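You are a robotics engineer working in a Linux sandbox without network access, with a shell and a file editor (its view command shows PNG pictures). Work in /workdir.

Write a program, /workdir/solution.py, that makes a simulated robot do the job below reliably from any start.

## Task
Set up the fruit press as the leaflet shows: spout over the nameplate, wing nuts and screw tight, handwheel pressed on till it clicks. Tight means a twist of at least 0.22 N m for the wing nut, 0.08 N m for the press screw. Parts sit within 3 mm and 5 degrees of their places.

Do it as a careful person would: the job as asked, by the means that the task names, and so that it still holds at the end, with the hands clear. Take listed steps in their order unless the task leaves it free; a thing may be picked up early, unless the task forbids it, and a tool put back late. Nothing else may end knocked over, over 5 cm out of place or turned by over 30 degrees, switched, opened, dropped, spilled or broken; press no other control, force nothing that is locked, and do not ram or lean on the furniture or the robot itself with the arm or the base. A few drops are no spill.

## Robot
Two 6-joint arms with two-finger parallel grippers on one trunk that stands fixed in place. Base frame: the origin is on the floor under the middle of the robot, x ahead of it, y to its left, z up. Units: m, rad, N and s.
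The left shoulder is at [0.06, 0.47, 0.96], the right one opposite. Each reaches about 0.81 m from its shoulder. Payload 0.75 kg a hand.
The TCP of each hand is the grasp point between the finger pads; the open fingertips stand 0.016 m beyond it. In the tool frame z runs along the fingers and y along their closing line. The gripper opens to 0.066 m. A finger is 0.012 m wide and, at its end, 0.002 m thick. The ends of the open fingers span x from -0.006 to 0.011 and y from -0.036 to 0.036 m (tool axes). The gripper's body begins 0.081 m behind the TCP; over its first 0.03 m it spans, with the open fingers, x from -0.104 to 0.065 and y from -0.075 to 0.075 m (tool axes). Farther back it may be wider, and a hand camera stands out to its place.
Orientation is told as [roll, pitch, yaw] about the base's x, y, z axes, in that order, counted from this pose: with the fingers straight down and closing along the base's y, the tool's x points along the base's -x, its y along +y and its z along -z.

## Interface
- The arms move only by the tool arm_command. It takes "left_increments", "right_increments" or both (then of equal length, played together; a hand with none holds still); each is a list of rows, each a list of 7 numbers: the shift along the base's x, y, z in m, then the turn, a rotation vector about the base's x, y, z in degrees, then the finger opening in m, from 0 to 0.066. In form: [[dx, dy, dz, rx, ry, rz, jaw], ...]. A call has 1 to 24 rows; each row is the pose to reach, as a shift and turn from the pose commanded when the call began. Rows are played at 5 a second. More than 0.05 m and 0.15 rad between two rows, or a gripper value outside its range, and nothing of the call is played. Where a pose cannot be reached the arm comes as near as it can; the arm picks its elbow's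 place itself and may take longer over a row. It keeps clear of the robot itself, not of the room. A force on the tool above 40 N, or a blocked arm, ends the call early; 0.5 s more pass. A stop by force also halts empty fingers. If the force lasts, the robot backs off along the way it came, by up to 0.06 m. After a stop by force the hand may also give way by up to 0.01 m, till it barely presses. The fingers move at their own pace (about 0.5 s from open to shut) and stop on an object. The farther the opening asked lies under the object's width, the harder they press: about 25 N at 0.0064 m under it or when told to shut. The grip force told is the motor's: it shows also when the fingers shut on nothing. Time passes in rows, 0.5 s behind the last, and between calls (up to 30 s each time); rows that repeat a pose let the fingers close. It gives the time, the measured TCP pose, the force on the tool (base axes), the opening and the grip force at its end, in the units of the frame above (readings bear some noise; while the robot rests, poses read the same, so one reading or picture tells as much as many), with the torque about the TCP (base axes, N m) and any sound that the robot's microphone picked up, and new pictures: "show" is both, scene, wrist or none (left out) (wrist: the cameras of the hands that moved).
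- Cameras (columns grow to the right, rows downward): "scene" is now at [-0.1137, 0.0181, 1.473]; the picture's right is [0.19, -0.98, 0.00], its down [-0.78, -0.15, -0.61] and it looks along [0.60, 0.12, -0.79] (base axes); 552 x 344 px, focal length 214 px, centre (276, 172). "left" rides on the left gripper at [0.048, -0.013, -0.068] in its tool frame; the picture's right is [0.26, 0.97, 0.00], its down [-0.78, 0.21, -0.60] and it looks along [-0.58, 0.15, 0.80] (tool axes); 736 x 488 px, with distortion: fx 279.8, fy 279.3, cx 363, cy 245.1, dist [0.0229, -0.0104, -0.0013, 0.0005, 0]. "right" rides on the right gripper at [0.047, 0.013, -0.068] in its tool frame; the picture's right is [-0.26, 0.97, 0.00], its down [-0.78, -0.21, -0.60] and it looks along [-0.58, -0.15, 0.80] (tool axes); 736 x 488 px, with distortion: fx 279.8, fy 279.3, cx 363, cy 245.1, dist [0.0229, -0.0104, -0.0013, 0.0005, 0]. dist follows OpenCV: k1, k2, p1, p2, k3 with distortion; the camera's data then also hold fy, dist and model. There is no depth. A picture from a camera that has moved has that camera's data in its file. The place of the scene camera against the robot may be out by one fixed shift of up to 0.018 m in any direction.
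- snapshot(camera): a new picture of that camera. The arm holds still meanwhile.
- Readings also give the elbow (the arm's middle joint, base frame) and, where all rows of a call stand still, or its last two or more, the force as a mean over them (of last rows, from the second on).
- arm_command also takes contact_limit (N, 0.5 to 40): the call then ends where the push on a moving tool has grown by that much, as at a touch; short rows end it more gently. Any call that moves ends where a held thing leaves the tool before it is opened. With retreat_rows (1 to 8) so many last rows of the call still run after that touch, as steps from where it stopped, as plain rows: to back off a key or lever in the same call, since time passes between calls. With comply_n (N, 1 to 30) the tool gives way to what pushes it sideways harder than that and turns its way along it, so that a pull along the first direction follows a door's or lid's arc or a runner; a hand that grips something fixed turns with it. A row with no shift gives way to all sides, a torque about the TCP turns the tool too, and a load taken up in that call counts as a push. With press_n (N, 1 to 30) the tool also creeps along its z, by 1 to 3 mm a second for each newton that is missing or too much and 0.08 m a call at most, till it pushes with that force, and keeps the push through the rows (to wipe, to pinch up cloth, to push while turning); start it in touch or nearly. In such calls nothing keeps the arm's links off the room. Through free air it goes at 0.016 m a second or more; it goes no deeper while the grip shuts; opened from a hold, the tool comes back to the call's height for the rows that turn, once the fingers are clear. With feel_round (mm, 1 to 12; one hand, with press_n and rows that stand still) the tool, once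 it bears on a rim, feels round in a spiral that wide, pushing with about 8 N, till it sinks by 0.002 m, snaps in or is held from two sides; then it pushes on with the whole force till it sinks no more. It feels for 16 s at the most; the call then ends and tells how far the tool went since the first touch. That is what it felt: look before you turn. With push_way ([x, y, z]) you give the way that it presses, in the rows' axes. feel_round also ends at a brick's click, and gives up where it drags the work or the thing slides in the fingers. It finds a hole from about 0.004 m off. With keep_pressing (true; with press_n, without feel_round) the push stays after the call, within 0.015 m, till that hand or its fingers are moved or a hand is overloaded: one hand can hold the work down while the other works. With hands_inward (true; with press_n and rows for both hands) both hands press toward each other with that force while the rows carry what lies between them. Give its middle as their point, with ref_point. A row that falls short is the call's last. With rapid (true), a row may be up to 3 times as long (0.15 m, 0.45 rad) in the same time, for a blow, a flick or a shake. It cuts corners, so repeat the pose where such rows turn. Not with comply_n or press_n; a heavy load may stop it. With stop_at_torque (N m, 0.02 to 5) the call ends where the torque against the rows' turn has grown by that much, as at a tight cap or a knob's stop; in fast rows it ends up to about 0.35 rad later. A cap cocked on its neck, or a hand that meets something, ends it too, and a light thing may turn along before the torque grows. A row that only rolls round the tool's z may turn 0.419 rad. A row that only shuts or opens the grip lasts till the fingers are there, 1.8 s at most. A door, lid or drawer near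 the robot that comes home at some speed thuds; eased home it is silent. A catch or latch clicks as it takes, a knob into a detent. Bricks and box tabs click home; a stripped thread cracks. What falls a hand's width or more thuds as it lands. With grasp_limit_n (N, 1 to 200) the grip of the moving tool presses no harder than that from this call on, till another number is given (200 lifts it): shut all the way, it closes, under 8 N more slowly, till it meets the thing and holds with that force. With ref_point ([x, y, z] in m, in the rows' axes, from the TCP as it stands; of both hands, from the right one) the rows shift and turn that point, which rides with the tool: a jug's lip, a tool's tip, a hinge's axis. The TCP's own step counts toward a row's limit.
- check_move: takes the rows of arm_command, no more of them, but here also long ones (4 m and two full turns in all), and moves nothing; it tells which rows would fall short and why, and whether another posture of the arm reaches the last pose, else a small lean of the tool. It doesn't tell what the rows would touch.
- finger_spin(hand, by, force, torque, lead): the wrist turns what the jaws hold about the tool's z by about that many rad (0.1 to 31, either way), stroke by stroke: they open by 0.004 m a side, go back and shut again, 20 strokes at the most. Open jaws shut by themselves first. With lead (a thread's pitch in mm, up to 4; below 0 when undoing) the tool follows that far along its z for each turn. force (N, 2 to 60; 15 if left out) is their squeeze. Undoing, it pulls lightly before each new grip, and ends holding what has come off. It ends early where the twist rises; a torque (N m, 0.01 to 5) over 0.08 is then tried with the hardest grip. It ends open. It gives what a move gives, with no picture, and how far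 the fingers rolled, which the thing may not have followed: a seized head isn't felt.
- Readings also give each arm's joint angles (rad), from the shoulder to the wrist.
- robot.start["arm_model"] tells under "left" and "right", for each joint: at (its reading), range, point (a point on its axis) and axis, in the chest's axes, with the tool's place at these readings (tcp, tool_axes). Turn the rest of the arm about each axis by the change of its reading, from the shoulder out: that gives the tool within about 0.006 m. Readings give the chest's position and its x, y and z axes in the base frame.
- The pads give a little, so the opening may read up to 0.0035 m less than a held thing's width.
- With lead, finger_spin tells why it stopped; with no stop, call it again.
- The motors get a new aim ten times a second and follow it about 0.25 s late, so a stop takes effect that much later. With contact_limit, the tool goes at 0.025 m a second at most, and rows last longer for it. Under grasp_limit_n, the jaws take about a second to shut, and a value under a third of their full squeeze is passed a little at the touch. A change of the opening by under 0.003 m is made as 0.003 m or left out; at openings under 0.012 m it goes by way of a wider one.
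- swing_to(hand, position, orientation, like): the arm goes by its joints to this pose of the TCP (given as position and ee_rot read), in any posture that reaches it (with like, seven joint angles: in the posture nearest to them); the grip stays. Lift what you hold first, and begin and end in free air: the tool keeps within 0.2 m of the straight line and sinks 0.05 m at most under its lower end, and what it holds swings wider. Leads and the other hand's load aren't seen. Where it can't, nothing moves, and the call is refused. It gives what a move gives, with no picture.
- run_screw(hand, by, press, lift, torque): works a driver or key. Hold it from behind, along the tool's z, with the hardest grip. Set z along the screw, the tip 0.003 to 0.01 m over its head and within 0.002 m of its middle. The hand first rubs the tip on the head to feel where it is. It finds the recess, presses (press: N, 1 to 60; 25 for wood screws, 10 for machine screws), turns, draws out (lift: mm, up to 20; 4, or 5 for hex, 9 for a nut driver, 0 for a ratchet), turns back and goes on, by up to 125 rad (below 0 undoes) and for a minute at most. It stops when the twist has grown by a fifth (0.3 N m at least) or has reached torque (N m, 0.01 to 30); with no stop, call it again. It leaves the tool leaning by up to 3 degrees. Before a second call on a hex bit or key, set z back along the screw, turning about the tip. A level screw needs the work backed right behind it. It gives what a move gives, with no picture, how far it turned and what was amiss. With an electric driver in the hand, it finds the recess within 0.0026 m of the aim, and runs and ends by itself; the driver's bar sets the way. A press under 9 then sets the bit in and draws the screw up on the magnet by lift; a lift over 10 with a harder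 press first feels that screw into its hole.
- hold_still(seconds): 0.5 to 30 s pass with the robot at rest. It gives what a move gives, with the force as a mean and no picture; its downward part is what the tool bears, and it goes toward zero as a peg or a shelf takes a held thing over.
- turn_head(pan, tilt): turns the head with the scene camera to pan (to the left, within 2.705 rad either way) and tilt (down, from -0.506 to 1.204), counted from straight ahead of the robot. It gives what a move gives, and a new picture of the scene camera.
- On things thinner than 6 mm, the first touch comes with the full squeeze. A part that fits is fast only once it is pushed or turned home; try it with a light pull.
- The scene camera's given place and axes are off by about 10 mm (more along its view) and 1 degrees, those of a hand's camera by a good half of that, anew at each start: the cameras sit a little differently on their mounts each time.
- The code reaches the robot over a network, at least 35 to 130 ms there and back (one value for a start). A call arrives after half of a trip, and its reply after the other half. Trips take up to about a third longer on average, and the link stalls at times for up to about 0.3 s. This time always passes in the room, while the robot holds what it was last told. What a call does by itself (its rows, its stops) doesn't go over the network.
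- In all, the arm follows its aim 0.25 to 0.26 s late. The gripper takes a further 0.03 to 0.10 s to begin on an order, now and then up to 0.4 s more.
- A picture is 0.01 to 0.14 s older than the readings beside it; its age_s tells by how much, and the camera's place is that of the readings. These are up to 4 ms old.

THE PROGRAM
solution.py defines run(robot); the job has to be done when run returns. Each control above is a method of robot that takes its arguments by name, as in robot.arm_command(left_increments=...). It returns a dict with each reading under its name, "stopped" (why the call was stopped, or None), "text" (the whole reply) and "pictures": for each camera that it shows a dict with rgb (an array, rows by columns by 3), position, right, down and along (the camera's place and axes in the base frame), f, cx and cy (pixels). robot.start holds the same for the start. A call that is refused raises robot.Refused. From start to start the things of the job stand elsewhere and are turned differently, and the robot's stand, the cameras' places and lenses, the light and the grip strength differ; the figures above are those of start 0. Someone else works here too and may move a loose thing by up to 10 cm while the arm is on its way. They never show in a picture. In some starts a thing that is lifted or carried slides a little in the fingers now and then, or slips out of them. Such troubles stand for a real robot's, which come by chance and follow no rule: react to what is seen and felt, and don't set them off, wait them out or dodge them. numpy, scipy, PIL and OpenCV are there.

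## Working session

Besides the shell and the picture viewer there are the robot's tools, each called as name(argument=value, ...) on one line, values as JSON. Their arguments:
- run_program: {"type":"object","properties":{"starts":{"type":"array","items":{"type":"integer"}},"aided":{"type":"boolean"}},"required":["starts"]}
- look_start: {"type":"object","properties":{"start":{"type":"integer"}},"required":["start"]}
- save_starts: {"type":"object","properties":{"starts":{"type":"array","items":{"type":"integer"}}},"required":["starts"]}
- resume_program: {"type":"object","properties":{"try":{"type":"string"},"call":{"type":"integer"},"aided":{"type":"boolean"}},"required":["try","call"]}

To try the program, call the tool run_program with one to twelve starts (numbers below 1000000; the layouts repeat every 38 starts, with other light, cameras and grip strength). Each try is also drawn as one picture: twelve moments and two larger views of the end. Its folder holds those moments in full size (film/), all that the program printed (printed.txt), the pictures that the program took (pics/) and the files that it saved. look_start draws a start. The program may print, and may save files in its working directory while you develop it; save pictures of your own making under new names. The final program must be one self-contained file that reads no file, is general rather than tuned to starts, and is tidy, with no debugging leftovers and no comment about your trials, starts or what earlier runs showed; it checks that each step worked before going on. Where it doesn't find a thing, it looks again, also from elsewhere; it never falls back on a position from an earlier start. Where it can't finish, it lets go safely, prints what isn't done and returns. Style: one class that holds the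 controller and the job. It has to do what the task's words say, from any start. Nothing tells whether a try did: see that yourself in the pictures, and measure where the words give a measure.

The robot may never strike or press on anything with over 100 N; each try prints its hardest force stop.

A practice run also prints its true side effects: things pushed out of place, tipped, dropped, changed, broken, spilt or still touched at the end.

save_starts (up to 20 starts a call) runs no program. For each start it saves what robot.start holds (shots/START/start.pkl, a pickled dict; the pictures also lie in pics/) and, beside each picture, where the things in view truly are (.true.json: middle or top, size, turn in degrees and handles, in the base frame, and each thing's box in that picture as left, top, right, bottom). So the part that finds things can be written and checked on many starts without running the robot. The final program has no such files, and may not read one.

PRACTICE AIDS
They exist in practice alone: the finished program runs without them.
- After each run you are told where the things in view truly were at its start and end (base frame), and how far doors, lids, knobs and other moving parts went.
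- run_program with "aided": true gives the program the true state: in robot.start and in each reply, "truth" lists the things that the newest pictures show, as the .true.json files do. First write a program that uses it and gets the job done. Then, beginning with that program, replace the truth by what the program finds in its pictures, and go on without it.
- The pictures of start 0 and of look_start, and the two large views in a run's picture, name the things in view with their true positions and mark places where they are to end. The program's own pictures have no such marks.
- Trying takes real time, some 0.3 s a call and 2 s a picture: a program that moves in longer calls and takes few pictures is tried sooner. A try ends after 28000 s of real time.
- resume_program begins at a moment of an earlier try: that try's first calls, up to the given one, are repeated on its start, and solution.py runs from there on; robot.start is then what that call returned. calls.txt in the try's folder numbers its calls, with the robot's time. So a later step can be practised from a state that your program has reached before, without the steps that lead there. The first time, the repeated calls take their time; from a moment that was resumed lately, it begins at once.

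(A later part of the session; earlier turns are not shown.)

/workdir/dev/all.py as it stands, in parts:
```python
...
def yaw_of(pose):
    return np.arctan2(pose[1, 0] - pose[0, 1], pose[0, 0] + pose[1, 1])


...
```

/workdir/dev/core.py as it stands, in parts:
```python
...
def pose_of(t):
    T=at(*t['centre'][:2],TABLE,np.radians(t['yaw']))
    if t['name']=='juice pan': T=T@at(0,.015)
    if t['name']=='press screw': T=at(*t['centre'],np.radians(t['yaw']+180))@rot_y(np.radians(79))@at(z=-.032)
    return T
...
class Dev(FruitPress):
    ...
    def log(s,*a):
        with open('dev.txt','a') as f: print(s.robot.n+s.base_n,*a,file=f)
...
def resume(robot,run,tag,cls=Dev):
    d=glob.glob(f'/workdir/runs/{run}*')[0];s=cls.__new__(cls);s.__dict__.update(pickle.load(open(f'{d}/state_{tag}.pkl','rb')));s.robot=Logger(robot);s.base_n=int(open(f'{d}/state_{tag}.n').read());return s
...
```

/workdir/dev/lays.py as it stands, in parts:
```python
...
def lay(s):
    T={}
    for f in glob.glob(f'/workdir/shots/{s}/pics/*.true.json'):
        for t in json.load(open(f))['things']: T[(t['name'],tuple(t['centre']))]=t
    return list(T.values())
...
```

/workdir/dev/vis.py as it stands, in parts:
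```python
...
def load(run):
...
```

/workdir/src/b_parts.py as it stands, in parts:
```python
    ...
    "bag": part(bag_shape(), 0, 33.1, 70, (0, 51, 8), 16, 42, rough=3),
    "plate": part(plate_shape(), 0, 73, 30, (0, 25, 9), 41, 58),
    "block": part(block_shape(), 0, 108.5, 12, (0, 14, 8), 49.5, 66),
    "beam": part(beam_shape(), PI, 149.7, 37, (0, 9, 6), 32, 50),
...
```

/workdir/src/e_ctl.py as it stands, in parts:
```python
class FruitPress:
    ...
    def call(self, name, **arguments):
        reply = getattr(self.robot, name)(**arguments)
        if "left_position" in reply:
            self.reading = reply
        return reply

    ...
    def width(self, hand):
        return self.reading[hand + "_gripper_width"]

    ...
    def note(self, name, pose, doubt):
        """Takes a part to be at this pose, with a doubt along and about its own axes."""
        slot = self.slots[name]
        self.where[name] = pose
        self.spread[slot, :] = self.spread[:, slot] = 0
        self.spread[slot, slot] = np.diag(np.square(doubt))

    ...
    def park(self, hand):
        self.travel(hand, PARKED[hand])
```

```bash
cd /workdir; cat src/f_skill.py dev/core.py dev/exp.py dev/harness.py dev/lays.py
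```

```text
    # ------------------------------------------------------------ taking and setting down

    def grasps(self, name, pose):
        """Tool poses, in the part's frame, that hold a part lying at this pose."""
        spec = PARTS[name]
        radius, height, past = spec.grip
        depth = at(-0.001, 0, past - 0.017)
        leans = np.radians(np.arange(-42, 49, 6))
        if name == "screw":
            spot, heading = apply(pose, [0, 0, height]), np.arctan2(-pose[1, 2], -pose[0, 2])
            return [Record(pose=inverse(pose) @ pointing(spot, heading + turn, lean) @ depth, lean=lean)
                    for turn in (0, PI) for lean in leans]
        turns = (0, PI) if spec.period == PI else np.radians(np.arange(0, 360, 15))
        return [Record(pose=rot_z(turn) @ pointing((0, side, height), 0, lean) @ depth, lean=lean)
                for turn in turns for side in {radius, -radius} for lean in leans]

    def ease(self, hand, name, place, grasp, rise, points):
        """How comfortably the hand holds a part at a place and lifts it from there; below 0 it cannot."""
        pose, jaw = place @ grasp, PARTS[name].opening
        postures = [self.angles_for(hand, raised(pose, height)) for height in (0, rise)]
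        joints = min(leeway(q) for q in postures)
        if joints < 0 or self.headroom(pose, jaw) < -0.0015:
            return -1.0
        room = min(self.clearance(raised(pose, height), jaw, points) for height in (0, 0.015, 0.035))
        return min(joints / 0.25, (room - 0.002) / 0.006, 1.0)

    def plan_carry(self, name, goals, rise, hands=HANDS):
        """The best hand, grasp and goal with which a part can go straight from where it lies to one of the goals."""
        points, place, options = self.obstacles(name), self.where[name], []
        own = PARTS[name].shape.cloud
        own = own[np.abs(np.hypot(*own[:, :2].T) - 0.0556) < 0.004] if name == "pan" else own[:0]
        for hand, grasp in itertools.product(hands, self.grasps(name, place)):
            if leeway(self.angles_for(hand, raised(place @ grasp.pose, 0.03))) < 0:
                continue
            if self.clearance(grasp.pose, PARTS[name].opening, own[own[:, 2] > 0.005]) < 0.002:
                continue
            for goal in goals(hand, grasp.pose):
                postures = [self.angles_for(hand, pose @ grasp.pose) for pose in (place, raised(goal, rise))]
                leans = sum(PI - tilt_of(pose @ grasp.pose) for pose in (place, goal))
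                cost = leans + sum(0.1 * abs(q[5]) + 0.1 * abs(q[3]) + 4 * max(0.2 - leeway(q), 0) for q in postures)
                if leeway(postures[1]) >= 0:
                    options.append(Record(hand=hand, grasp=grasp.pose, goal=goal, cost=cost))
        best = None
        for option in sorted(options, key=lambda o: o.cost):
            if best and option.cost > best.cost:
                break
            ease = min(self.ease(option.hand, name, place, option.grasp, 0.03, points),
                       self.ease(option.hand, name, option.goal, option.grasp, rise, points))
            option.cost += 1 - ease
            if ease >= 0 and (not best or option.cost < best.cost):
                best = option
        return best

    def turned(self, name, pose):
        """The poses that are as good as this one for the part."""
        period = PARTS[name].period if PARTS[name].period in (PI, 2 * PI) and name[:3] != "nut" else PI / 12
        return [pose @ rot_z(turn) for turn in np.arange(0, 2 * PI - 0.01, period)]

    def inspect(self, hand, name, least=0.55):
        return self.sight(hand, self.picture(hand), name, least)

    def standoff(self, hand, pose, rise):
        """A pose this much higher than the given one, drawn back toward the shoulder if need be."""
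        back = unit((SHOULDER[hand] - pose[:3, 3]) * [1, 1, 0])
        options = [at(*(back * k * 0.01 + UP * rise)) @ pose for k in range(8)]
        return next((option for option in options if leeway(self.angles_for(hand, option)) > 0), options[-1])

    def descend(self, hand, goal, stride=0.015, press=6.0):
        """Lowers the tool to the goal, or till it bears on something; gives how much higher it stopped."""
        for _ in range(30):
            miss = offset(self.tool(hand), goal)
            if -miss[2] < 0.0008 or self.force(hand)[2] > press:
                break
            self.nudge(hand, np.r_[miss[:2], np.clip(miss[2] * 0.8, -stride, -0.0015), miss[3:]])
        return -offset(self.tool(hand), goal)[2]

    def rise(self, hand, height):
        """Lifts the tool, straight up at first."""
        goal = self.standoff(hand, self.tool(hand), height)
        if height > 0.035:
            self.nudge(hand, np.r_[0, 0, 0.025, 0, 0, 0])
        self.nudge(hand, offset(self.tool(hand), goal))

    def check_hold(self, hand, view):
        """Fits the held part, to see how it sits in the fingers."""
        load = self.held[hand]
        prior = inverse(self.seat(hand)) @ load.pose
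        shape, screens, rough = PARTS[load.name].shape, self.screens(hand, load.name), PARTS[load.name].rough
        information = np.diag(np.array([0.002, 0.002, 0.002, 0.04, 0.04, 0.04]) ** -2.0)
        fits = [fit_edges(view, shape, start, prior, information, screens, np.minimum(np.array([10, 7, 5, 3, 2, 2]) * rough, 12))
                for start in (prior, best_shift(view, shape, prior, 30, screens)[0])]
        fit = max(fits, key=lambda f: f.score)
        if fit.score > 0.5:
            load.pose = self.seat(hand) @ fit.pose
        return fit

    def take(self, hand, name, grasp):
        spec = PARTS[name]
        self.jaw[hand] = OPEN
        self.travel(hand, self.standoff(hand, self.where[name] @ grasp, 0.06))
        if not self.inspect(hand, name, 0.45).good:
            return False
        self.jaw[hand] = spec.opening
        above = spec.shape.corners[:, 2].max() - spec.grip[1] + spec.grip[2] + 0.008 if name != "screw" else 0.028
        self.nudge(hand, offset(self.tool(hand), raised(self.where[name] @ grasp, above + 0.008)))
        self.inspect(hand, name, 0.45)
        goal = self.where[name] @ grasp
        self.settle(hand, raised(goal, above), 0.0015, 0.005, 0.02, 3)
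        self.descend(hand, goal)
        self.settle(hand, goal, 0.001, 0.003, 0.02, 2)
        self.set_jaw(hand, 0.0)
        pose = inverse(self.tool(hand)) @ self.where.pop(name)
        self.held[hand] = Record(name=name, pose=at(0, (inverse(grasp) - pose)[1, 3]) @ pose)
        self.rise(hand, 0.03)
        return True

    def let_go(self, hand):
        load, self.held[hand] = self.held[hand], None
        self.note(load.name, self.tool(hand) @ load.pose, [0.002, 0.002, 0.002, 0.03, 0.03, 0.03])
        self.set_jaw(hand, PARTS[load.name].opening)

import sys,os;sys.path.insert(0,'/workdir/dev')
from harness import *
import glob
exec(compile(''.join(open(f).read() for f in sorted(glob.glob('/workdir/src/*.py'))),'/workdir/dev/all.py','exec'))
open('/workdir/dev/all.py','w').write(''.join(open(f).read() for f in sorted(glob.glob('/workdir/src/*.py'))))
def pose_of(t):
    T=at(*t['centre'][:2],TABLE,np.radians(t['yaw']))
    if t['name']=='juice pan': T=T@at(0,.015)
    if t['name']=='press screw': T=at(*t['centre'],np.radians(t['yaw']+180))@rot_y(np.radians(79))@at(z=-.032)
    return T
def truth_poses(s):
    from lays import lay
    out={}
    for t in lay(s%38):
        if t['name'] not in NAMES: continue
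        n=NAMES[t['name']];n=n if n!='nut' else 'nut2' if 'nut1' in out else 'nut1';T=at(*t['centre'][:2],TABLE,np.radians(t['yaw']))
        if n=='pan': T=T@at(0,.015)
        if n=='screw': T=at(*t['centre'],np.radians(t['yaw']+180))@rot_y(np.radians(79))@at(z=-.032)
        out[n]=T
    return out
def mm(v): return np.round(np.r_[np.asarray(v)[:3]*1e3,np.degrees(np.asarray(v)[3:])],1)
class Dev(FruitPress):
    "keeps overlays of the fits, and checkpoints"
    base_n=0;verbose=True
    def log(s,*a):
        with open('dev.txt','a') as f: print(s.robot.n+s.base_n,*a,file=f)
    def picture(s,hand):
        v=super().picture(hand);v.n=s.robot.n;v.hand=hand;return v
    def keep(s,hand,view,name,fit):
        px=visible_edges(view,PARTS[name].shape,fit.pose,s.screens(hand,name))[2]
        with open('fits.pkl','ab') as f: pickle.dump((getattr(view,'n',0),hand,name,fit.score,px),f)
    def sight(s,hand,view,name,*a,**k):
        before=offset(s.tool(hand),s.where[name]);f=super().sight(hand,view,name,*a,**k);s.keep(hand,view,name,f)
        s.log('sight',hand,name,round(f.score,2),f.count,round(f.surprise,1),f.good,mm(offset(s.tool(hand),s.where[name])-before)[:3]);return f
    def check_hold(s,hand,view):
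        b=s.held[hand].pose;f=super().check_hold(hand,view);s.keep(hand,view,s.held[hand].name,f)
        s.log('hold',s.held[hand].name,round(f.score,2),f.count,mm(between(b,s.held[hand].pose)),'w',s.width(hand));return f
    def settle(s,hand,goal,*a,**k):
        n=s.robot.n;b=mm(offset(goal,s.tool(hand)));r=super().settle(hand,goal,*a,**k);s.log('settle',r,s.robot.n-n,b,'->',mm(offset(goal,s.tool(hand))));return r
    def descend(s,hand,goal,*a,**k):
        n=s.robot.n;r=super().descend(hand,goal,*a,**k);s.log('descend',s.robot.n-n,mm(offset(goal,s.tool(hand))),s.force(hand));return r
    def call(s,name,**k):
        r=super().call(name,**k)
        if r.get('stopped') or 'out of reach' in r['text']: s.log('STOP',name,r.get('stopped'),[l for l in r['text'].split('\n') if not l.startswith(('left_','right_','clock','chest','head','right j','left j'))])
        return r
    def inspect(s,hand,name,least=.55):
        f=super().inspect(hand,name,least)
        if not f.good and s.cheat:
            r=s.call('snapshot',camera='scene')
            for t in r.get('truth',[]):
                if NAMES.get(t['name'])==name.rstrip('12') and .01<np.linalg.norm(np.array(t['centre'][:2])-apply(s.where[name],[0,-.015*(name=='pan'),.032*(name=='screw')])[:2])<.115:
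                    s.note(name,pose_of(t),[.004,.004,.0003,.002,.002,.03]);s.log('CHEAT',name)
        return f
    cheat=True
    def mark(s,tag):
        n=s.robot.n+s.base_n;s.log('MARK',tag);pickle.dump({k:v for k,v in s.__dict__.items() if k!='robot'},open(f'state_{tag}.pkl','wb'));print('mark',tag,n,end='; ')
        open(f'state_{tag}.n','w').write(str(n))
def resume(robot,run,tag,cls=Dev):
    d=glob.glob(f'/workdir/runs/{run}*')[0];s=cls.__new__(cls);s.__dict__.update(pickle.load(open(f'{d}/state_{tag}.pkl','rb')));s.robot=Logger(robot);s.base_n=int(open(f'{d}/state_{tag}.n').read());return s
def fits(run):
    d=glob.glob(f'/workdir/runs/{run}*')[0];out=[]
    with open(d+'/fits.pkl','rb') as f:
        try:
            while 1: out.append(pickle.load(f))
        except EOFError: pass
    return d,out
def show(run,ns,cols=3,scale=.75,box=None,centre=None):
    d,F=fits(run);ims=[]
    for n in ns:
        for f in glob.glob(f'{d}/im{n:04d}_*.png'):
            fs=[x for x in F if x[0]==n];px=np.vstack([x[4] for x in fs]+[np.zeros((0,2))])
            ims.append(overlay(cv2.imread(f)[:,:,::-1],px,scale,box,f'{n} '+' '.join(f'{x[2]}{x[3]:.2f}' for x in fs),centre))
    mosaic(ims,cols=cols)
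from core import *
def calibrate(s):
    for h in HANDS:
        tg=apply(s.where['base'],[0,0,.07]);b=s.bearing(h,tg);k=0
        for daz,lean,spin,far in((0,.5,0,.33),(0,0.15,0,.24),(.9,.55,0,.26),(-.9,.55,0,.26),(0,.25,-1.6,.26),(0,.3,1.5,.26),(0,.7,0,.3)):
            P=s.viewpoint(h,tg,far,b+daz,lean,spin)
            if leeway(s.angles_for(h,P))<0 or s.clearance(P,OPEN,s.obstacles())<.02: continue
            s.travel(h,P);v=s.picture(h);s.sight(h,v,'base');k+=1
            if k>=4: break
        s.park(h)
def fetch(s,name,goals,rise,hands=HANDS):
    for k in range(3):
        plan=s.plan_carry(name,goals,rise,hands);s.log('PLAN',name,plan.hand,round(plan.cost,2),'lean',np.degrees(PI-tilt_of(plan.goal@plan.grasp)).round())
        if s.take(plan.hand,name,plan.grasp): return plan
def hover(s,name,refs,seat):
    spec=PARTS[name];plan=fetch(s,name,lambda h,g:s.turned(name,seat()),spec.entry+.012)
    h=plan.hand;turn=inverse(seat())@plan.goal
    s.check_hold(h,s.picture(h))
    goal=lambda:seat()@turn@inverse(s.held[h].pose)
    s.travel(h,s.standoff(h,goal(),spec.entry+.03))
    for k in(.014,.004):
        v=s.picture(h);s.check_hold(h,v)
        for r in refs: s.sight(h,v,r)
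        s.descend(h,raised(goal(),spec.entry+k));
    s.settle(h,raised(goal(),spec.entry+.004),.0006,.004,.01)
    return h,turn
def put(s,name,refs):
    spec=PARTS[name];seat=lambda:s.where['base']@at(z=spec.seat)
    h,turn=hover(s,name,refs,seat);goal=lambda:seat()@turn@inverse(s.held[h].pose)
    s.descend(h,raised(goal(),-.002),.007);v=s.picture(h);s.check_hold(h,v);s.log('before release',mm(between(seat()@turn,s.tool(h)@s.held[h].pose)))
    s.let_go(h);s.rise(h,.07);v=s.picture(h);s.sight(h,v,'base');s.sight(h,v,name);s.log('SEATED',name,mm(between(seat()@turn,s.where[name])))
    s.park(h);s.mark(name)
def begin(robot,S):
    s=Dev(Logger(robot))
    for n,p in truth_poses(S).items(): s.note(n,p,[.001,.001,.0002,.001,.001,.01] if n=='base' else [.004,.004,.0003,.002,.002,.03])
    for h in HANDS: s.find_fingers(h,prepare(robot.start['pictures'][h]))
    for h in HANDS: s.swing(h,PARKED[h])
    calibrate(s);s.mark('cal');return s
import pickle,cv2,numpy as np,time,traceback
np.set_printoptions(precision=4,suppress=True,linewidth=170)
class Logger:
    "robot proxy: logs all calls for offline replay"
    def __init__(s,robot):
        s._r=robot;s.Refused=robot.Refused;s.start=robot.start;s.log=[];s.truth={};s._f=open('log.pkl','wb');s.n=-1;s._note('start',{},robot.start)
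    def _note(s,name,kw,r):
        s.n+=1;r=dict(r);pics=r.get('pictures') or {}
        for c,p in pics.items(): cv2.imwrite(f'im{s.n:04d}_{c}.png',p['rgb'][:,:,::-1])
        r['pictures']={c:{k:v for k,v in p.items() if k!='rgb'} for c,p in pics.items()}
        pickle.dump((name,kw,r),s._f);s._f.flush()
    def __getattr__(s,name):
        def f(**kw):
            r=getattr(s._r,name)(**kw);s._note(name,kw,r);return r
        return f
def readlog(run):
    import glob
    d=glob.glob(f'/workdir/runs/{run}*')[0];L=[]
    with open(d+'/log.pkl','rb') as f:
        try:
            while 1: L.append(pickle.load(f))
        except EOFError: pass
    return d,L
def withpics(d,L,n):
    r=dict(L[n][2]);r['pictures']={c:{**p,'rgb':cv2.imread(f'{d}/im{n:04d}_{c}.png')[:,:,::-1].copy()} for c,p in r['pictures'].items()};return r
class End(BaseException): pass
class Replay:
    Refused=RuntimeError
    def __init__(s,run,until=10**9): s.d,s.L=readlog(run);s.n=0;s.until=until;s.start=withpics(s.d,s.L,0)
    def __getattr__(s,name):
        def f(**kw):
            s.n+=1
            if s.n>=len(s.L) or s.n>s.until: raise End()
            if s.L[s.n][0]!=name: print('DIVERGED at',s.n,name,s.L[s.n][0]);raise End()
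            return withpics(s.d,s.L,s.n)
        return f
NAMES={'press base':'base','juice pan':'pan','slatted basket':'basket','apple pulp bag':'bag','pressing plate':'plate','thrust block':'block','press beam':'beam','wing nut':'nut','press screw':'screw','handwheel':'wheel','screw holder':'holder'}
def mosaic(ims,out='/workdir/dev/v.png',cols=3):
    H=max(i.shape[0] for i in ims);W=max(i.shape[1] for i in ims)
    ims=[cv2.copyMakeBorder(i,0,H-i.shape[0],0,W-i.shape[1],cv2.BORDER_CONSTANT) for i in ims]
    while len(ims)%cols: ims.append(ims[0]*0)
    cv2.imwrite(out,np.vstack([np.hstack(ims[i:i+cols]) for i in range(0,len(ims),cols)]))
def overlay(rgb,pixels,scale=2,box=None,label='',centre=None):
    im=cv2.resize(rgb[:,:,::-1],None,fx=scale,fy=scale,interpolation=cv2.INTER_CUBIC)
    for u in pixels: cv2.circle(im,tuple(((u+.5)*scale*8-4).astype(int)),7,(0,255,0),-1,cv2.LINE_AA,3)
    if box:
        c=np.array(centre)*scale if centre is not None else (pixels.min(0)+pixels.max(0))/2*scale if len(pixels) else np.array([300,200])
        im=cv2.getRectSubPix(im,box,tuple(map(float,c)))
    im=cv2.rotate(im,cv2.ROTATE_180);cv2.putText(im,str(label),(3,14),0,.5,(0,255,255),1);return im
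import sys;sys.path.insert(0,'/workdir/dev')
from lib import *
import glob
def lay(s):
    T={}
    for f in glob.glob(f'/workdir/shots/{s}/pics/*.true.json'):
        for t in json.load(open(f))['things']: T[(t['name'],tuple(t['centre']))]=t
    return list(T.values())
def tiltneed(p,lim=.585):
    out=[]
    for h in SH:
        D=np.linalg.norm(p[:2]-SH[h][:2])
        out.append(next((t for t in range(0,91) if np.hypot(D-L3*np.sin(np.radians(t)),p[2]+L3*np.cos(np.radians(t))-.96)<lim),99))
    return out
if __name__=='__main__':
  for s in range(38):
    b=[t for t in lay(s) if t['name']=='press base'][0];c=np.array(b['centre']);a=np.radians(b['yaw']);e=np.array([np.cos(a),np.sin(a),0])*.1;c[2]=.94
    print(s,c[:2],b['yaw'],'posts',min(tiltneed(c+e)),min(tiltneed(c-e)),'mid L,R',tiltneed(c+[0,0,.02]))
```

View /workdir/dev/lay.png

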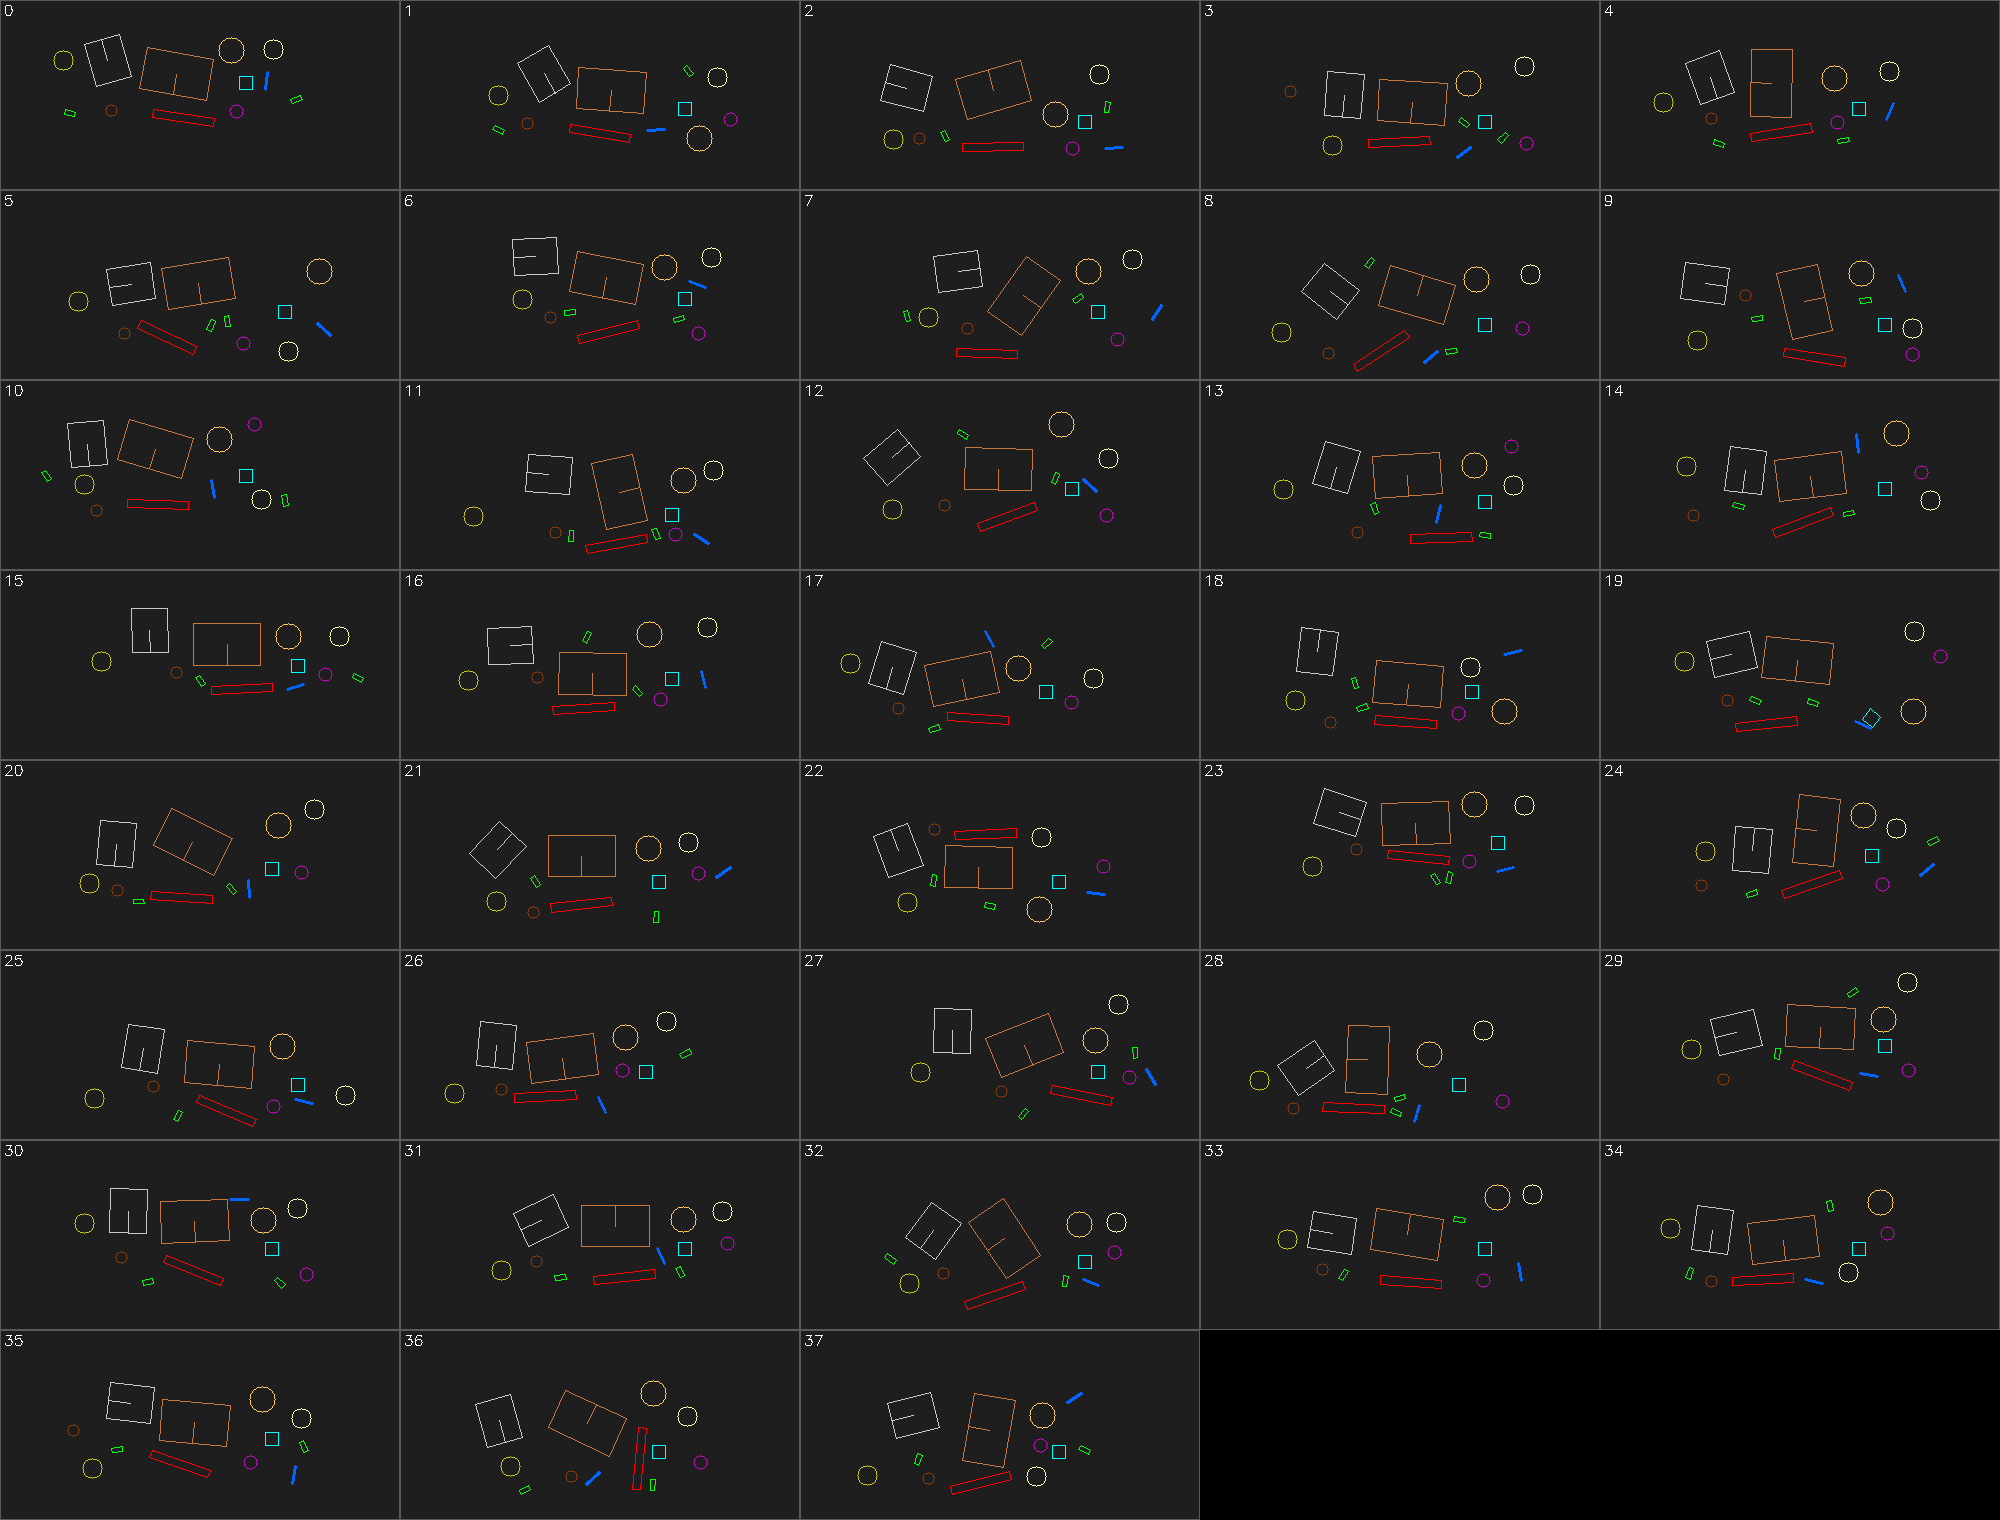

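```bash
cd /workdir; ls runs/014_start18 | head -30; ls runs/012_start18 | head -40; cat runs/012_start18/dev.txt | tail -60; cat dev/t6.py
```

```text
calls.txt
dev.txt
film
film.png
fits.pkl
im0000_left.png
im0000_right.png
im0000_scene.png
im0004_left.png
im0006_left.png
im0008_left.png
im0011_left.png
im0014_right.png
im0016_right.png
im0018_right.png
im0020_right.png
im0023_left.png
im0025_left.png
im0034_left.png
im0037_left.png
im0039_left.png
im0049_left.png
im0053_left.png
im0056_right.png
im0058_right.png
im0066_right.png
im0068_right.png
im0071_right.png
im0078_right.png
im0082_right.png
calls.txt
dev.txt
film
film.png
fits.pkl
im0002_left.png
im0005_left.png
im0012_left.png
im0015_left.png
im0020_left.png
im0029_left.png
im0034_left.png
im0038_right.png
im0040_right.png
im0046_right.png
im0055_right.png
im0057_right.png
im0064_right.png
im0081_right.png
im0087_right.png
im0090_left.png
im0094_left.png
im0101_left.png
im0104_left.png
im0111_left.png
im0124_left.png
im0130_left.png
im0133_left.png
im0139_left.png
im0145_left.png
im0147_left.png
im0150_left.png
im0155_left.png
im0160_left.png
log.pkl
pics
printed.txt
solution.py
state_bag.n
state_bag.pkl
78 sight right base 0.86 275 0.4 True [-0.1 -0.  -0.1]
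78 sight right basket 0.0 0 0.0 False [0. 0. 0.]
84 settle False 6 [ 6.6  3.1 27.9  0.4 -3.5  0. ] -> [ 0.6  0.  -2.7 -0.1  0.2 -0.1]
85 hold bag 0.94 65 [-0.1 -0.1 -0.1 -0.5  0.2  0. ] w 0.017
85 sight right base 0.9 212 0.5 True [-0.2  0.  -0.1]
85 sight right basket 0.0 0 0.0 False [0. 0. 0.]
91 settle False 6 [ 1.1 -0.2 -2.7  0.1  0.7 -0. ] -> [ 1.3  0.6  4.8  0.4 -0.3 -0.1]
101 descend 10 [ 1.5  4.7  8.   1.  -0.9 -0.4] [-4.  -4.2 21.1]
102 hold bag 0.95 69 [ 1.6  1.   0.1  1.1 -1.2  0.1] w 0.0174
102 before release [-4.3  2.8  8.   1.9 -0.1 -0.4]
108 sight right base 0.89 218 0.4 True [-0.  0. -0.]
108 sight right bag 0.94 87 3.1 True [-0.4 -3.1 -3.8]
108 SEATED bag [-1.1  2.7  4.3  1.5 -3.6 -0.4]
109 MARK bag
109 PLAN plate left 1.11 lean 18.0
111 sight left plate 0.89 120 0.6 True [ 2.  -1.4 -0.1]
114 settle True 2 [ 2.7 -2.6 23.8  2.5  1.6  0.9] -> [-0.9 -0.1 -1.2  0.1  0.2 -0.1]
115 sight left plate 0.82 127 0.6 True [ 0.3 -0.2 -0.3]
115 settle True 0 [-1.2  0.1 -1.   0.1  0.2 -0.1] -> [-1.2  0.1 -1.   0.1  0.2 -0.1]
119 descend 4 [-0.2 -0.1 -0.1 -0.3 -0.1  0.2] [-0.4  0.   2.2]
119 settle True 0 [-0.2 -0.1 -0.1 -0.3 -0.1  0.2] -> [-0.2 -0.1 -0.1 -0.3 -0.1  0.2]
122 hold plate 0.87 107 [-0.1 -0.1  0.4  0.3  0.2 -0. ] w 0.0411
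125 hold plate 0.85 109 [ 0.3 -0.1 -4.5 -0.3 -1.1 -0. ] w 0.0411
125 sight left base 0.88 111 1.2 True [ 0.8 -0.9  0.2]
125 sight left basket 0.0 0 0.0 False [0. 0. 0.]
131 settle False 6 [ 5.   1.6 10.3 -0.6  2.   0.3] -> [ 0.6  0.8  1.2 -0.  -0.2  0. ]
132 hold plate 0.85 109 [-0.1  0.1 -0.   0.3  0.2  0. ] w 0.0411
132 sight left base 0.87 105 0.7 True [ 0.  -0.  -0.3]
132 sight left basket 0.0 0 0.0 False [0. 0. 0.]
136 settle True 4 [ 0.6  0.7  1.5 -0.3 -0.5 -0. ] -> [-0.  -0.1  0.2 -0.2 -0.   0. ]
144 descend 8 [ 4.  -2.6  3.  -1.4 -1.1  0.4] [-3.4  4.3 21.5]
145 hold plate 0.81 111 [ 1.6 -1.   5.7  1.7  0.4  0. ] w 0.0411
145 before release [-2.4  3.3  8.7  3.3  1.2  0.4]
151 sight left base 0.92 125 1.0 True [ 0.6 -0.5 -0. ]
151 sight left plate 0.82 118 0.9 True [-0.5 -0.1  0.7]
151 SEATED plate [-1.9  3.2  9.3  4.4  2.   0.4]
152 MARK plate
152 PLAN block left 1.07 lean 18.0
154 sight left block 0.85 106 1.0 True [ 1.1  0.4 -1. ]
159 settle False 4 [ 0.7 -1.1 29.8 -2.1  2.4  0.1] -> [-0.1  0.3 -0.3  0.1  0.3 -0.1]
160 sight left block 0.91 106 0.5 True [ 0.3 -0.1 -0.1]
160 settle True 0 [-0.4  0.4 -0.6  0.2  0.3 -0.1] -> [-0.4  0.4 -0.6  0.2  0.3 -0.1]
163 descend 3 [-0.8  0.2  0.8 -0.   0.2 -0.1] [ 1.  -0.2  0.8]
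163 settle True 0 [-0.8  0.2  0.8 -0.   0.2 -0.1] -> [-0.8  0.2  0.8 -0.   0.2 -0.1]
166 hold block 0.78 100 [-0.3 -0.8 -0.3  0.6  0.4 -0. ] w 0.0481
168 hold block 0.81 99 [ 0.4  0.9  0.3 -0.5 -0.2  0. ] w 0.0481
168 sight left base 0.89 55 1.1 True [ 0.6 -0.8  0.3]
168 sight left plate 0.79 66 0.4 True [ 0.   0.  -0.1]
170 settle True 2 [ 0.3  0.9  9.8  1.2 -0.8  0.5] -> [-0.2 -0.4  0.7 -0.2  0.2 -0.2]
171 hold block 0.8 99 [ 0.1  0.   0.  -0.  -0.1  0. ] w 0.0481
171 sight left base 0.85 46 0.3 True [ 0.1 -0.  -0. ]
171 sight left plate 0.95 55 0.7 True [0.1 0.2 0. ]
172 settle True 1 [-0.4 -0.5  0.8 -0.1  0.1 -0.2] -> [ 0.2 -0.   0.5 -0.1  0.1 -0.2]
175 descend 3 [ 3.  -2.3  8.9 -1.1 -0.8  0.2] [-0.9  1.4 15.8]
176 hold block 0.81 99 [-0.2 -0.3  0.1 -1.3  1.  -0. ] w 0.0481
176 before release [-1.6 -4.4  9.  -2.4  1.7  0.1]
181 sight left base 0.93 72 0.8 True [ 0.3 -0.3  0.1]
181 sight left block 0.95 106 1.2 True [-1.5  1.5 -0.6]
181 SEATED block [-0.7 -2.5  8.5 -3.2  2.2  0.1]
182 MARK block
import sys; sys.path.insert(0,'/workdir/dev')
from core import *
for S in (18,1,12):
  st=pickle.load(open(f'/workdir/shots/{S}/start.pkl','rb'));s=FruitPress(Record(start=st))
  for n,p in truth_poses(S).items(): s.note(n,p,[.001]*6)
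  print(list(s.where))
  for name in 'pan basket bag plate block beam'.split():
    t=time.time();spec=PARTS[name];seat=s.where['base']@at(z=spec.seat)
    p=s.plan_carry(name,lambda h,g:s.turned(name,seat),spec.entry+.012)
    print(name,p and (p.hand,round(p.cost,2),np.degrees(PI-tilt_of(p.goal@p.grasp)).round()),round(time.time()-t,1),end='; ');s.where[name]=seat
  print()
```

```bash
cd /workdir; cat > /tmp/a.py <<'E'
import sys; sys.path.insert(0,'/workdir/dev')
from core import *
for r,t in(('012','block'),('014','basket')):
    d=glob.glob(f'/workdir/runs/{r}*')[0];S=pickle.load(open(f'{d}/state_{t}.pkl','rb'));print(list(S),S['spread'].shape,open(f'{d}/state_{t}.n').read())
    for n,p in S['where'].items(): print(n,p[:3,3],np.degrees(yaw_of(p)).round(1))
from lays import lay
for t in lay(18): print(t)
E
python3 /tmp/a.py; tail -5 runs/012_start18/calls.txt; tail -8 runs/014_start18/calls.txt; cat runs/014_start18/printed.txt | tail
```

```text
['reading', 'aim', 'jaw', 'lens', 'held', 'where', 'slots', 'error', 'spread', 'last_seen_from', 'base_n'] (108, 108) 182
base [ 0.428  -0.0333  0.7401] -95.1
basket [ 0.321 -0.402  0.74 ] 116.0
beam [ 0.28  -0.022  0.74 ] -94.0
nut1 [0.431 0.173 0.74 ] -161.0
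nut2 [0.335 0.144 0.74 ] -70.0
screw [ 0.5425 -0.4053  0.7449] -78.0
wheel [ 0.313 -0.225  0.74 ] -46.0
holder [ 0.396 -0.275  0.74 ] -90.0
pan [ 0.4311 -0.0371  0.7852] -96.1
bag [ 0.4308 -0.0325  0.7775] -95.5
plate [ 0.4305 -0.0361  0.8224] -169.7
block [ 0.4301 -0.0349  0.857 ] 70.0
['reading', 'aim', 'jaw', 'lens', 'held', 'where', 'slots', 'error', 'spread', 'last_seen_from'] (108, 108) 83
base [ 0.4274 -0.033   0.7401] -95.1
bag [ 0.491 -0.27   0.74 ] -98.0
plate [0.364 0.401 0.74 ] -83.0
block [0.279 0.267 0.74 ] 10.0
beam [ 0.28  -0.022  0.74 ] -94.0
nut1 [0.431 0.173 0.74 ] -161.0
nut2 [0.335 0.144 0.74 ] -70.0
screw [ 0.5425 -0.4053  0.7449] -78.0
wheel [ 0.313 -0.225  0.74 ] -46.0
holder [ 0.396 -0.275  0.74 ] -90.0
pan [ 0.4283 -0.0341  0.7688] -95.0
basket [ 0.4275 -0.033   0.7734] -155.0
{'name': 'press base', 'centre': [0.426, -0.032, 0.833], 'size': [0.26, 0.16, 0.186], 'yaw': -95.0, 'tilt': 0, 'foot_top_z': [0.74, 0.926], 'box': [-19, -9, 366, 246]}
{'name': 'juice pan', 'centre': [0.551, 0.318, 0.752], 'size': [0.14, 0.17, 0.024], 'yaw': 83.0, 'tilt': 0, 'foot_top_z': [0.74, 0.764], 'box': [414, 229, 452, 304]}
{'name': 'slatted basket', 'centre': [0.321, -0.402, 0.775], 'size': [0.102, 0.102, 0.07], 'yaw': 116.0, 'tilt': 0, 'foot_top_z': [0.74, 0.81]}
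{'name': 'apple pulp bag', 'centre': [0.491, -0.27, 0.77], 'size': [0.08, 0.08, 0.06], 'yaw': -98.0, 'tilt': 0, 'foot_top_z': [0.74, 0.8], 'box': [-18, 80, 71, 158]}
{'name': 'pressing plate', 'centre': [0.364, 0.401, 0.763], 'size': [0.083, 0.083, 0.046], 'yaw': -83.0, 'tilt': 0, 'foot_top_z': [0.74, 0.786], 'box': [539, 149, 615, 211]}
{'name': 'thrust block', 'centre': [0.279, 0.267, 0.753], 'size': [0.05, 0.05, 0.026], 'yaw': 10.0, 'tilt': 0, 'foot_top_z': [0.74, 0.766], 'box': [506, 49, 567, 107]}
{'name': 'press beam', 'centre': [0.28, -0.022, 0.752], 'size': [0.236, 0.032, 0.024], 'yaw': -94.0, 'tilt': 0, 'foot_top_z': [0.74, 0.764], 'box': [259, -9, 387, 48]}
{'name': 'wing nut', 'centre': [0.431, 0.173, 0.75], 'size': [0.041, 0.018, 0.02], 'yaw': -161.0, 'tilt': 0, 'foot_top_z': [0.74, 0.76], 'box': [391, 167, 406, 196]}
{'name': 'wing nut', 'centre': [0.335, 0.144, 0.75], 'size': [0.041, 0.018, 0.02], 'yaw': -70.0, 'tilt': 0, 'foot_top_z': [0.74, 0.76], 'box': [389, 85, 426, 106]}
{'name': 'press screw', 'centre': [0.549, -0.436, 0.751], 'size': [0.025, 0.029, 0.067], 'yaw': 102.0, 'tilt': 79, 'foot_top_z': [0.732, 0.77]}
{'name': 'handwheel', 'centre': [0.313, -0.225, 0.75], 'size': [0.054, 0.054, 0.02], 'yaw': -46.0, 'tilt': 0, 'foot_top_z': [0.74, 0.76]}
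{'name': 'screw holder', 'centre': [0.396, -0.275, 0.765], 'size': [0.05, 0.05, 0.05], 'yaw': -90.0, 'tilt': 0, 'foot_top_z': [0.74, 0.79], 'box': [-16, -7, 36, 62]}
{'name': 'fruit press leaflet', 'centre': [0.707, -0.029, 0.873], 'size': [0.42, 0.193, 0.265], 'yaw': -91.0, 'tilt': 0, 'foot_top_z': [0.74, 1.005], 'box': [-19, 238, 365, 489]}
178 250.3 s arm_command
179 251.3 s arm_command
180 252.7 s arm_command
181 252.8 s snapshot
182 258.0 s arm_command
89 150.8 s arm_command
90 151.8 s arm_command
91 152.8 s arm_command
92 153.8 s arm_command
93 155.1 s arm_command
94 156.7 s arm_command
95 156.8 s snapshot
96 159.8 s arm_command
           ~~~~~^^^^^^^^^^^^^^^^^^
  File "/workdir/dev/exp.py", line 20, in hover
    s.travel(h,s.standoff(h,goal(),spec.entry+.03))
    ~~~~~~~~^^^^^^^^^^^^^^^^^^^^^^^^^^^^^^^^^^^^^^^
  File "/workdir/dev/all.py", line 806, in travel
    need(self.sweep(hand, route), "the arm was stopped on its way")
    ~~~~^^^^^^^^^^^^^^^^^^^^^^^^^^^^^^^^^^^^^^^^^^^^^^^^^^^^^^^^^^^
  File "/workdir/dev/all.py", line 27, in need
    raise RuntimeError(trouble)
RuntimeError: the arm was stopped on its way
```

View /workdir/runs/012_start18/film.png

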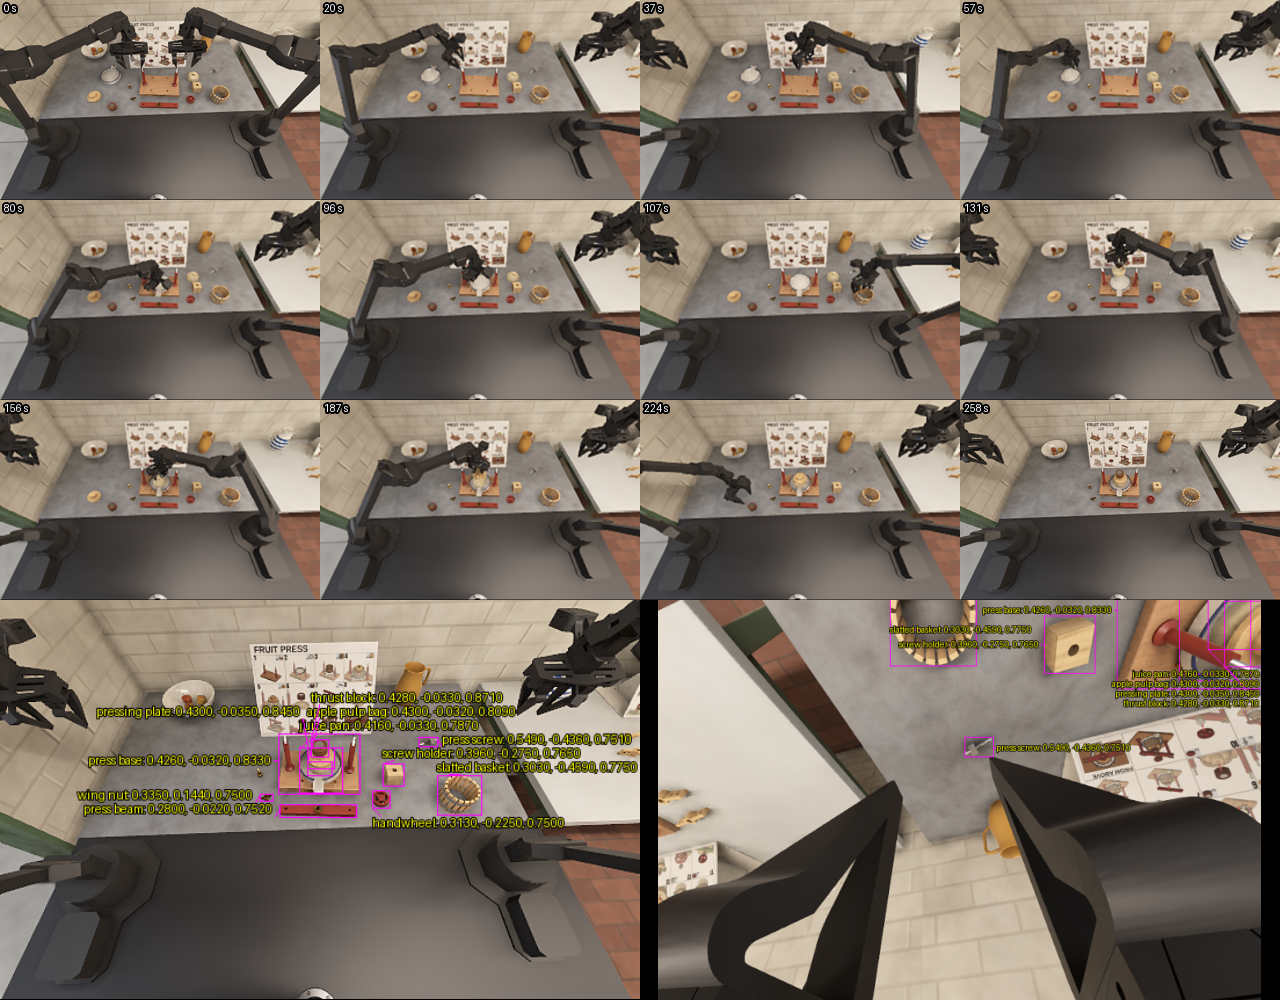

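```bash
cd /workdir; python3 - <<'E'
import re
p='src/b_parts.py';s=open(p).read()
s=s.replace('0, 73, 30,','0, 76.5, 30,').replace('0, 108.5, 12,','0, 112, 12,')
open(p,'w').write(s)
E
cat >> dev/exp.py <<'E'
def refind(s,name):
    r=s.call('snapshot',camera='scene')
    ts=[t for t in r.get('truth',[]) if NAMES.get(t['name'])==name.rstrip('12')]
    if name[:3]=='nut':
        o='nut1' if name=='nut2' else 'nut2';ts.sort(key=lambda t:-np.linalg.norm(np.array(t['centre'][:2])-s.where[o][:2,3]))
    s.log('REFIND',ts[0]);s.note(name,pose_of(ts[0]),[.004,.004,.0003,.002,.002,.03])
def tried(s,f,name,*a):
    for k in range(3):
        try: return f(s,name,*a)
        except RuntimeError as e:
            s.log('TROUBLE',name,e);print('trouble',name,e)
            for h in HANDS:
                if s.held[h]:
                    if s.width(h)>.002: raise
                    s.held[h]=None;s.jaw[h]=OPEN
                s.park(h)
            refind(s,name)
E
cat > solution.py <<'E'
import sys; sys.path.insert(0,'/workdir/dev')
from exp import *
def run(robot):
    s=resume(robot,'014','basket')
    for n,r in(('bag',['base','basket']),('plate',['base','basket']),('block',['base','plate']),('beam',['base'])): tried(s,put,n,r)
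E
```

```text
(no output)
```

resume_program(try="runs/014_start18", call=83, aided=true)

```text
start 18: the program ran to its end; ended at 416 s after 208 calls; force stops 0; side effects: none; picture: runs/015_start18/film.png
truly, at the start (base frame, m): press base middle [0.426, -0.032, 0.833], turned -95.0 degrees; juice pan middle [0.551, 0.318, 0.752], turned 83.0 degrees; slatted basket middle [0.321, -0.402, 0.775], turned 116.0 degrees; apple pulp bag middle [0.491, -0.27, 0.77], turned -98.0 degrees; pressing plate middle [0.364, 0.401, 0.763], turned -83.0 degrees; thrust block middle [0.279, 0.267, 0.753], turned 10.0 degrees; press beam middle [0.28, -0.022, 0.752], turned -94.0 degrees; wing nut middle [0.431, 0.173, 0.75], turned -161.0 degrees; wing nut middle [0.335, 0.144, 0.75], turned -70.0 degrees; press screw middle [0.549, -0.436, 0.751], turned 102.0 degrees; handwheel middle [0.313, -0.225, 0.75], turned -46.0 degrees; screw holder middle [0.396, -0.275, 0.765], turned -90.0 degrees; fruit press leaflet middle [0.707, -0.029, 0.873], turned -91.0 degrees
truly, at the end (base frame, m): press base middle [0.426, -0.032, 0.833], turned -95.0 degrees; juice pan middle [0.412, -0.032, 0.782], turned -95.0 degrees; slatted basket middle [0.427, -0.034, 0.809], turned -152.0 degrees; apple pulp bag middle [0.427, -0.032, 0.804], turned -111.0 degrees; pressing plate middle [0.428, -0.033, 0.839], turned -174.0 degrees; thrust block middle [0.427, -0.033, 0.865], turned -78.0 degrees; press beam middle [0.425, -0.029, 0.938], turned -94.0 degrees; wing nut middle [0.335, 0.144, 0.75], turned -70.0 degrees; press screw middle [0.549, -0.436, 0.751], turned 102.0 degrees; handwheel middle [0.313, -0.225, 0.75], turned -46.0 degrees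; screw holder middle [0.396, -0.275, 0.765], turned -90.0 degrees
trouble bag the arm was stopped on its way
mark bag 146; mark plate 186; trouble block the arm was stopped on its way
mark block 255; mark beam 291;
```

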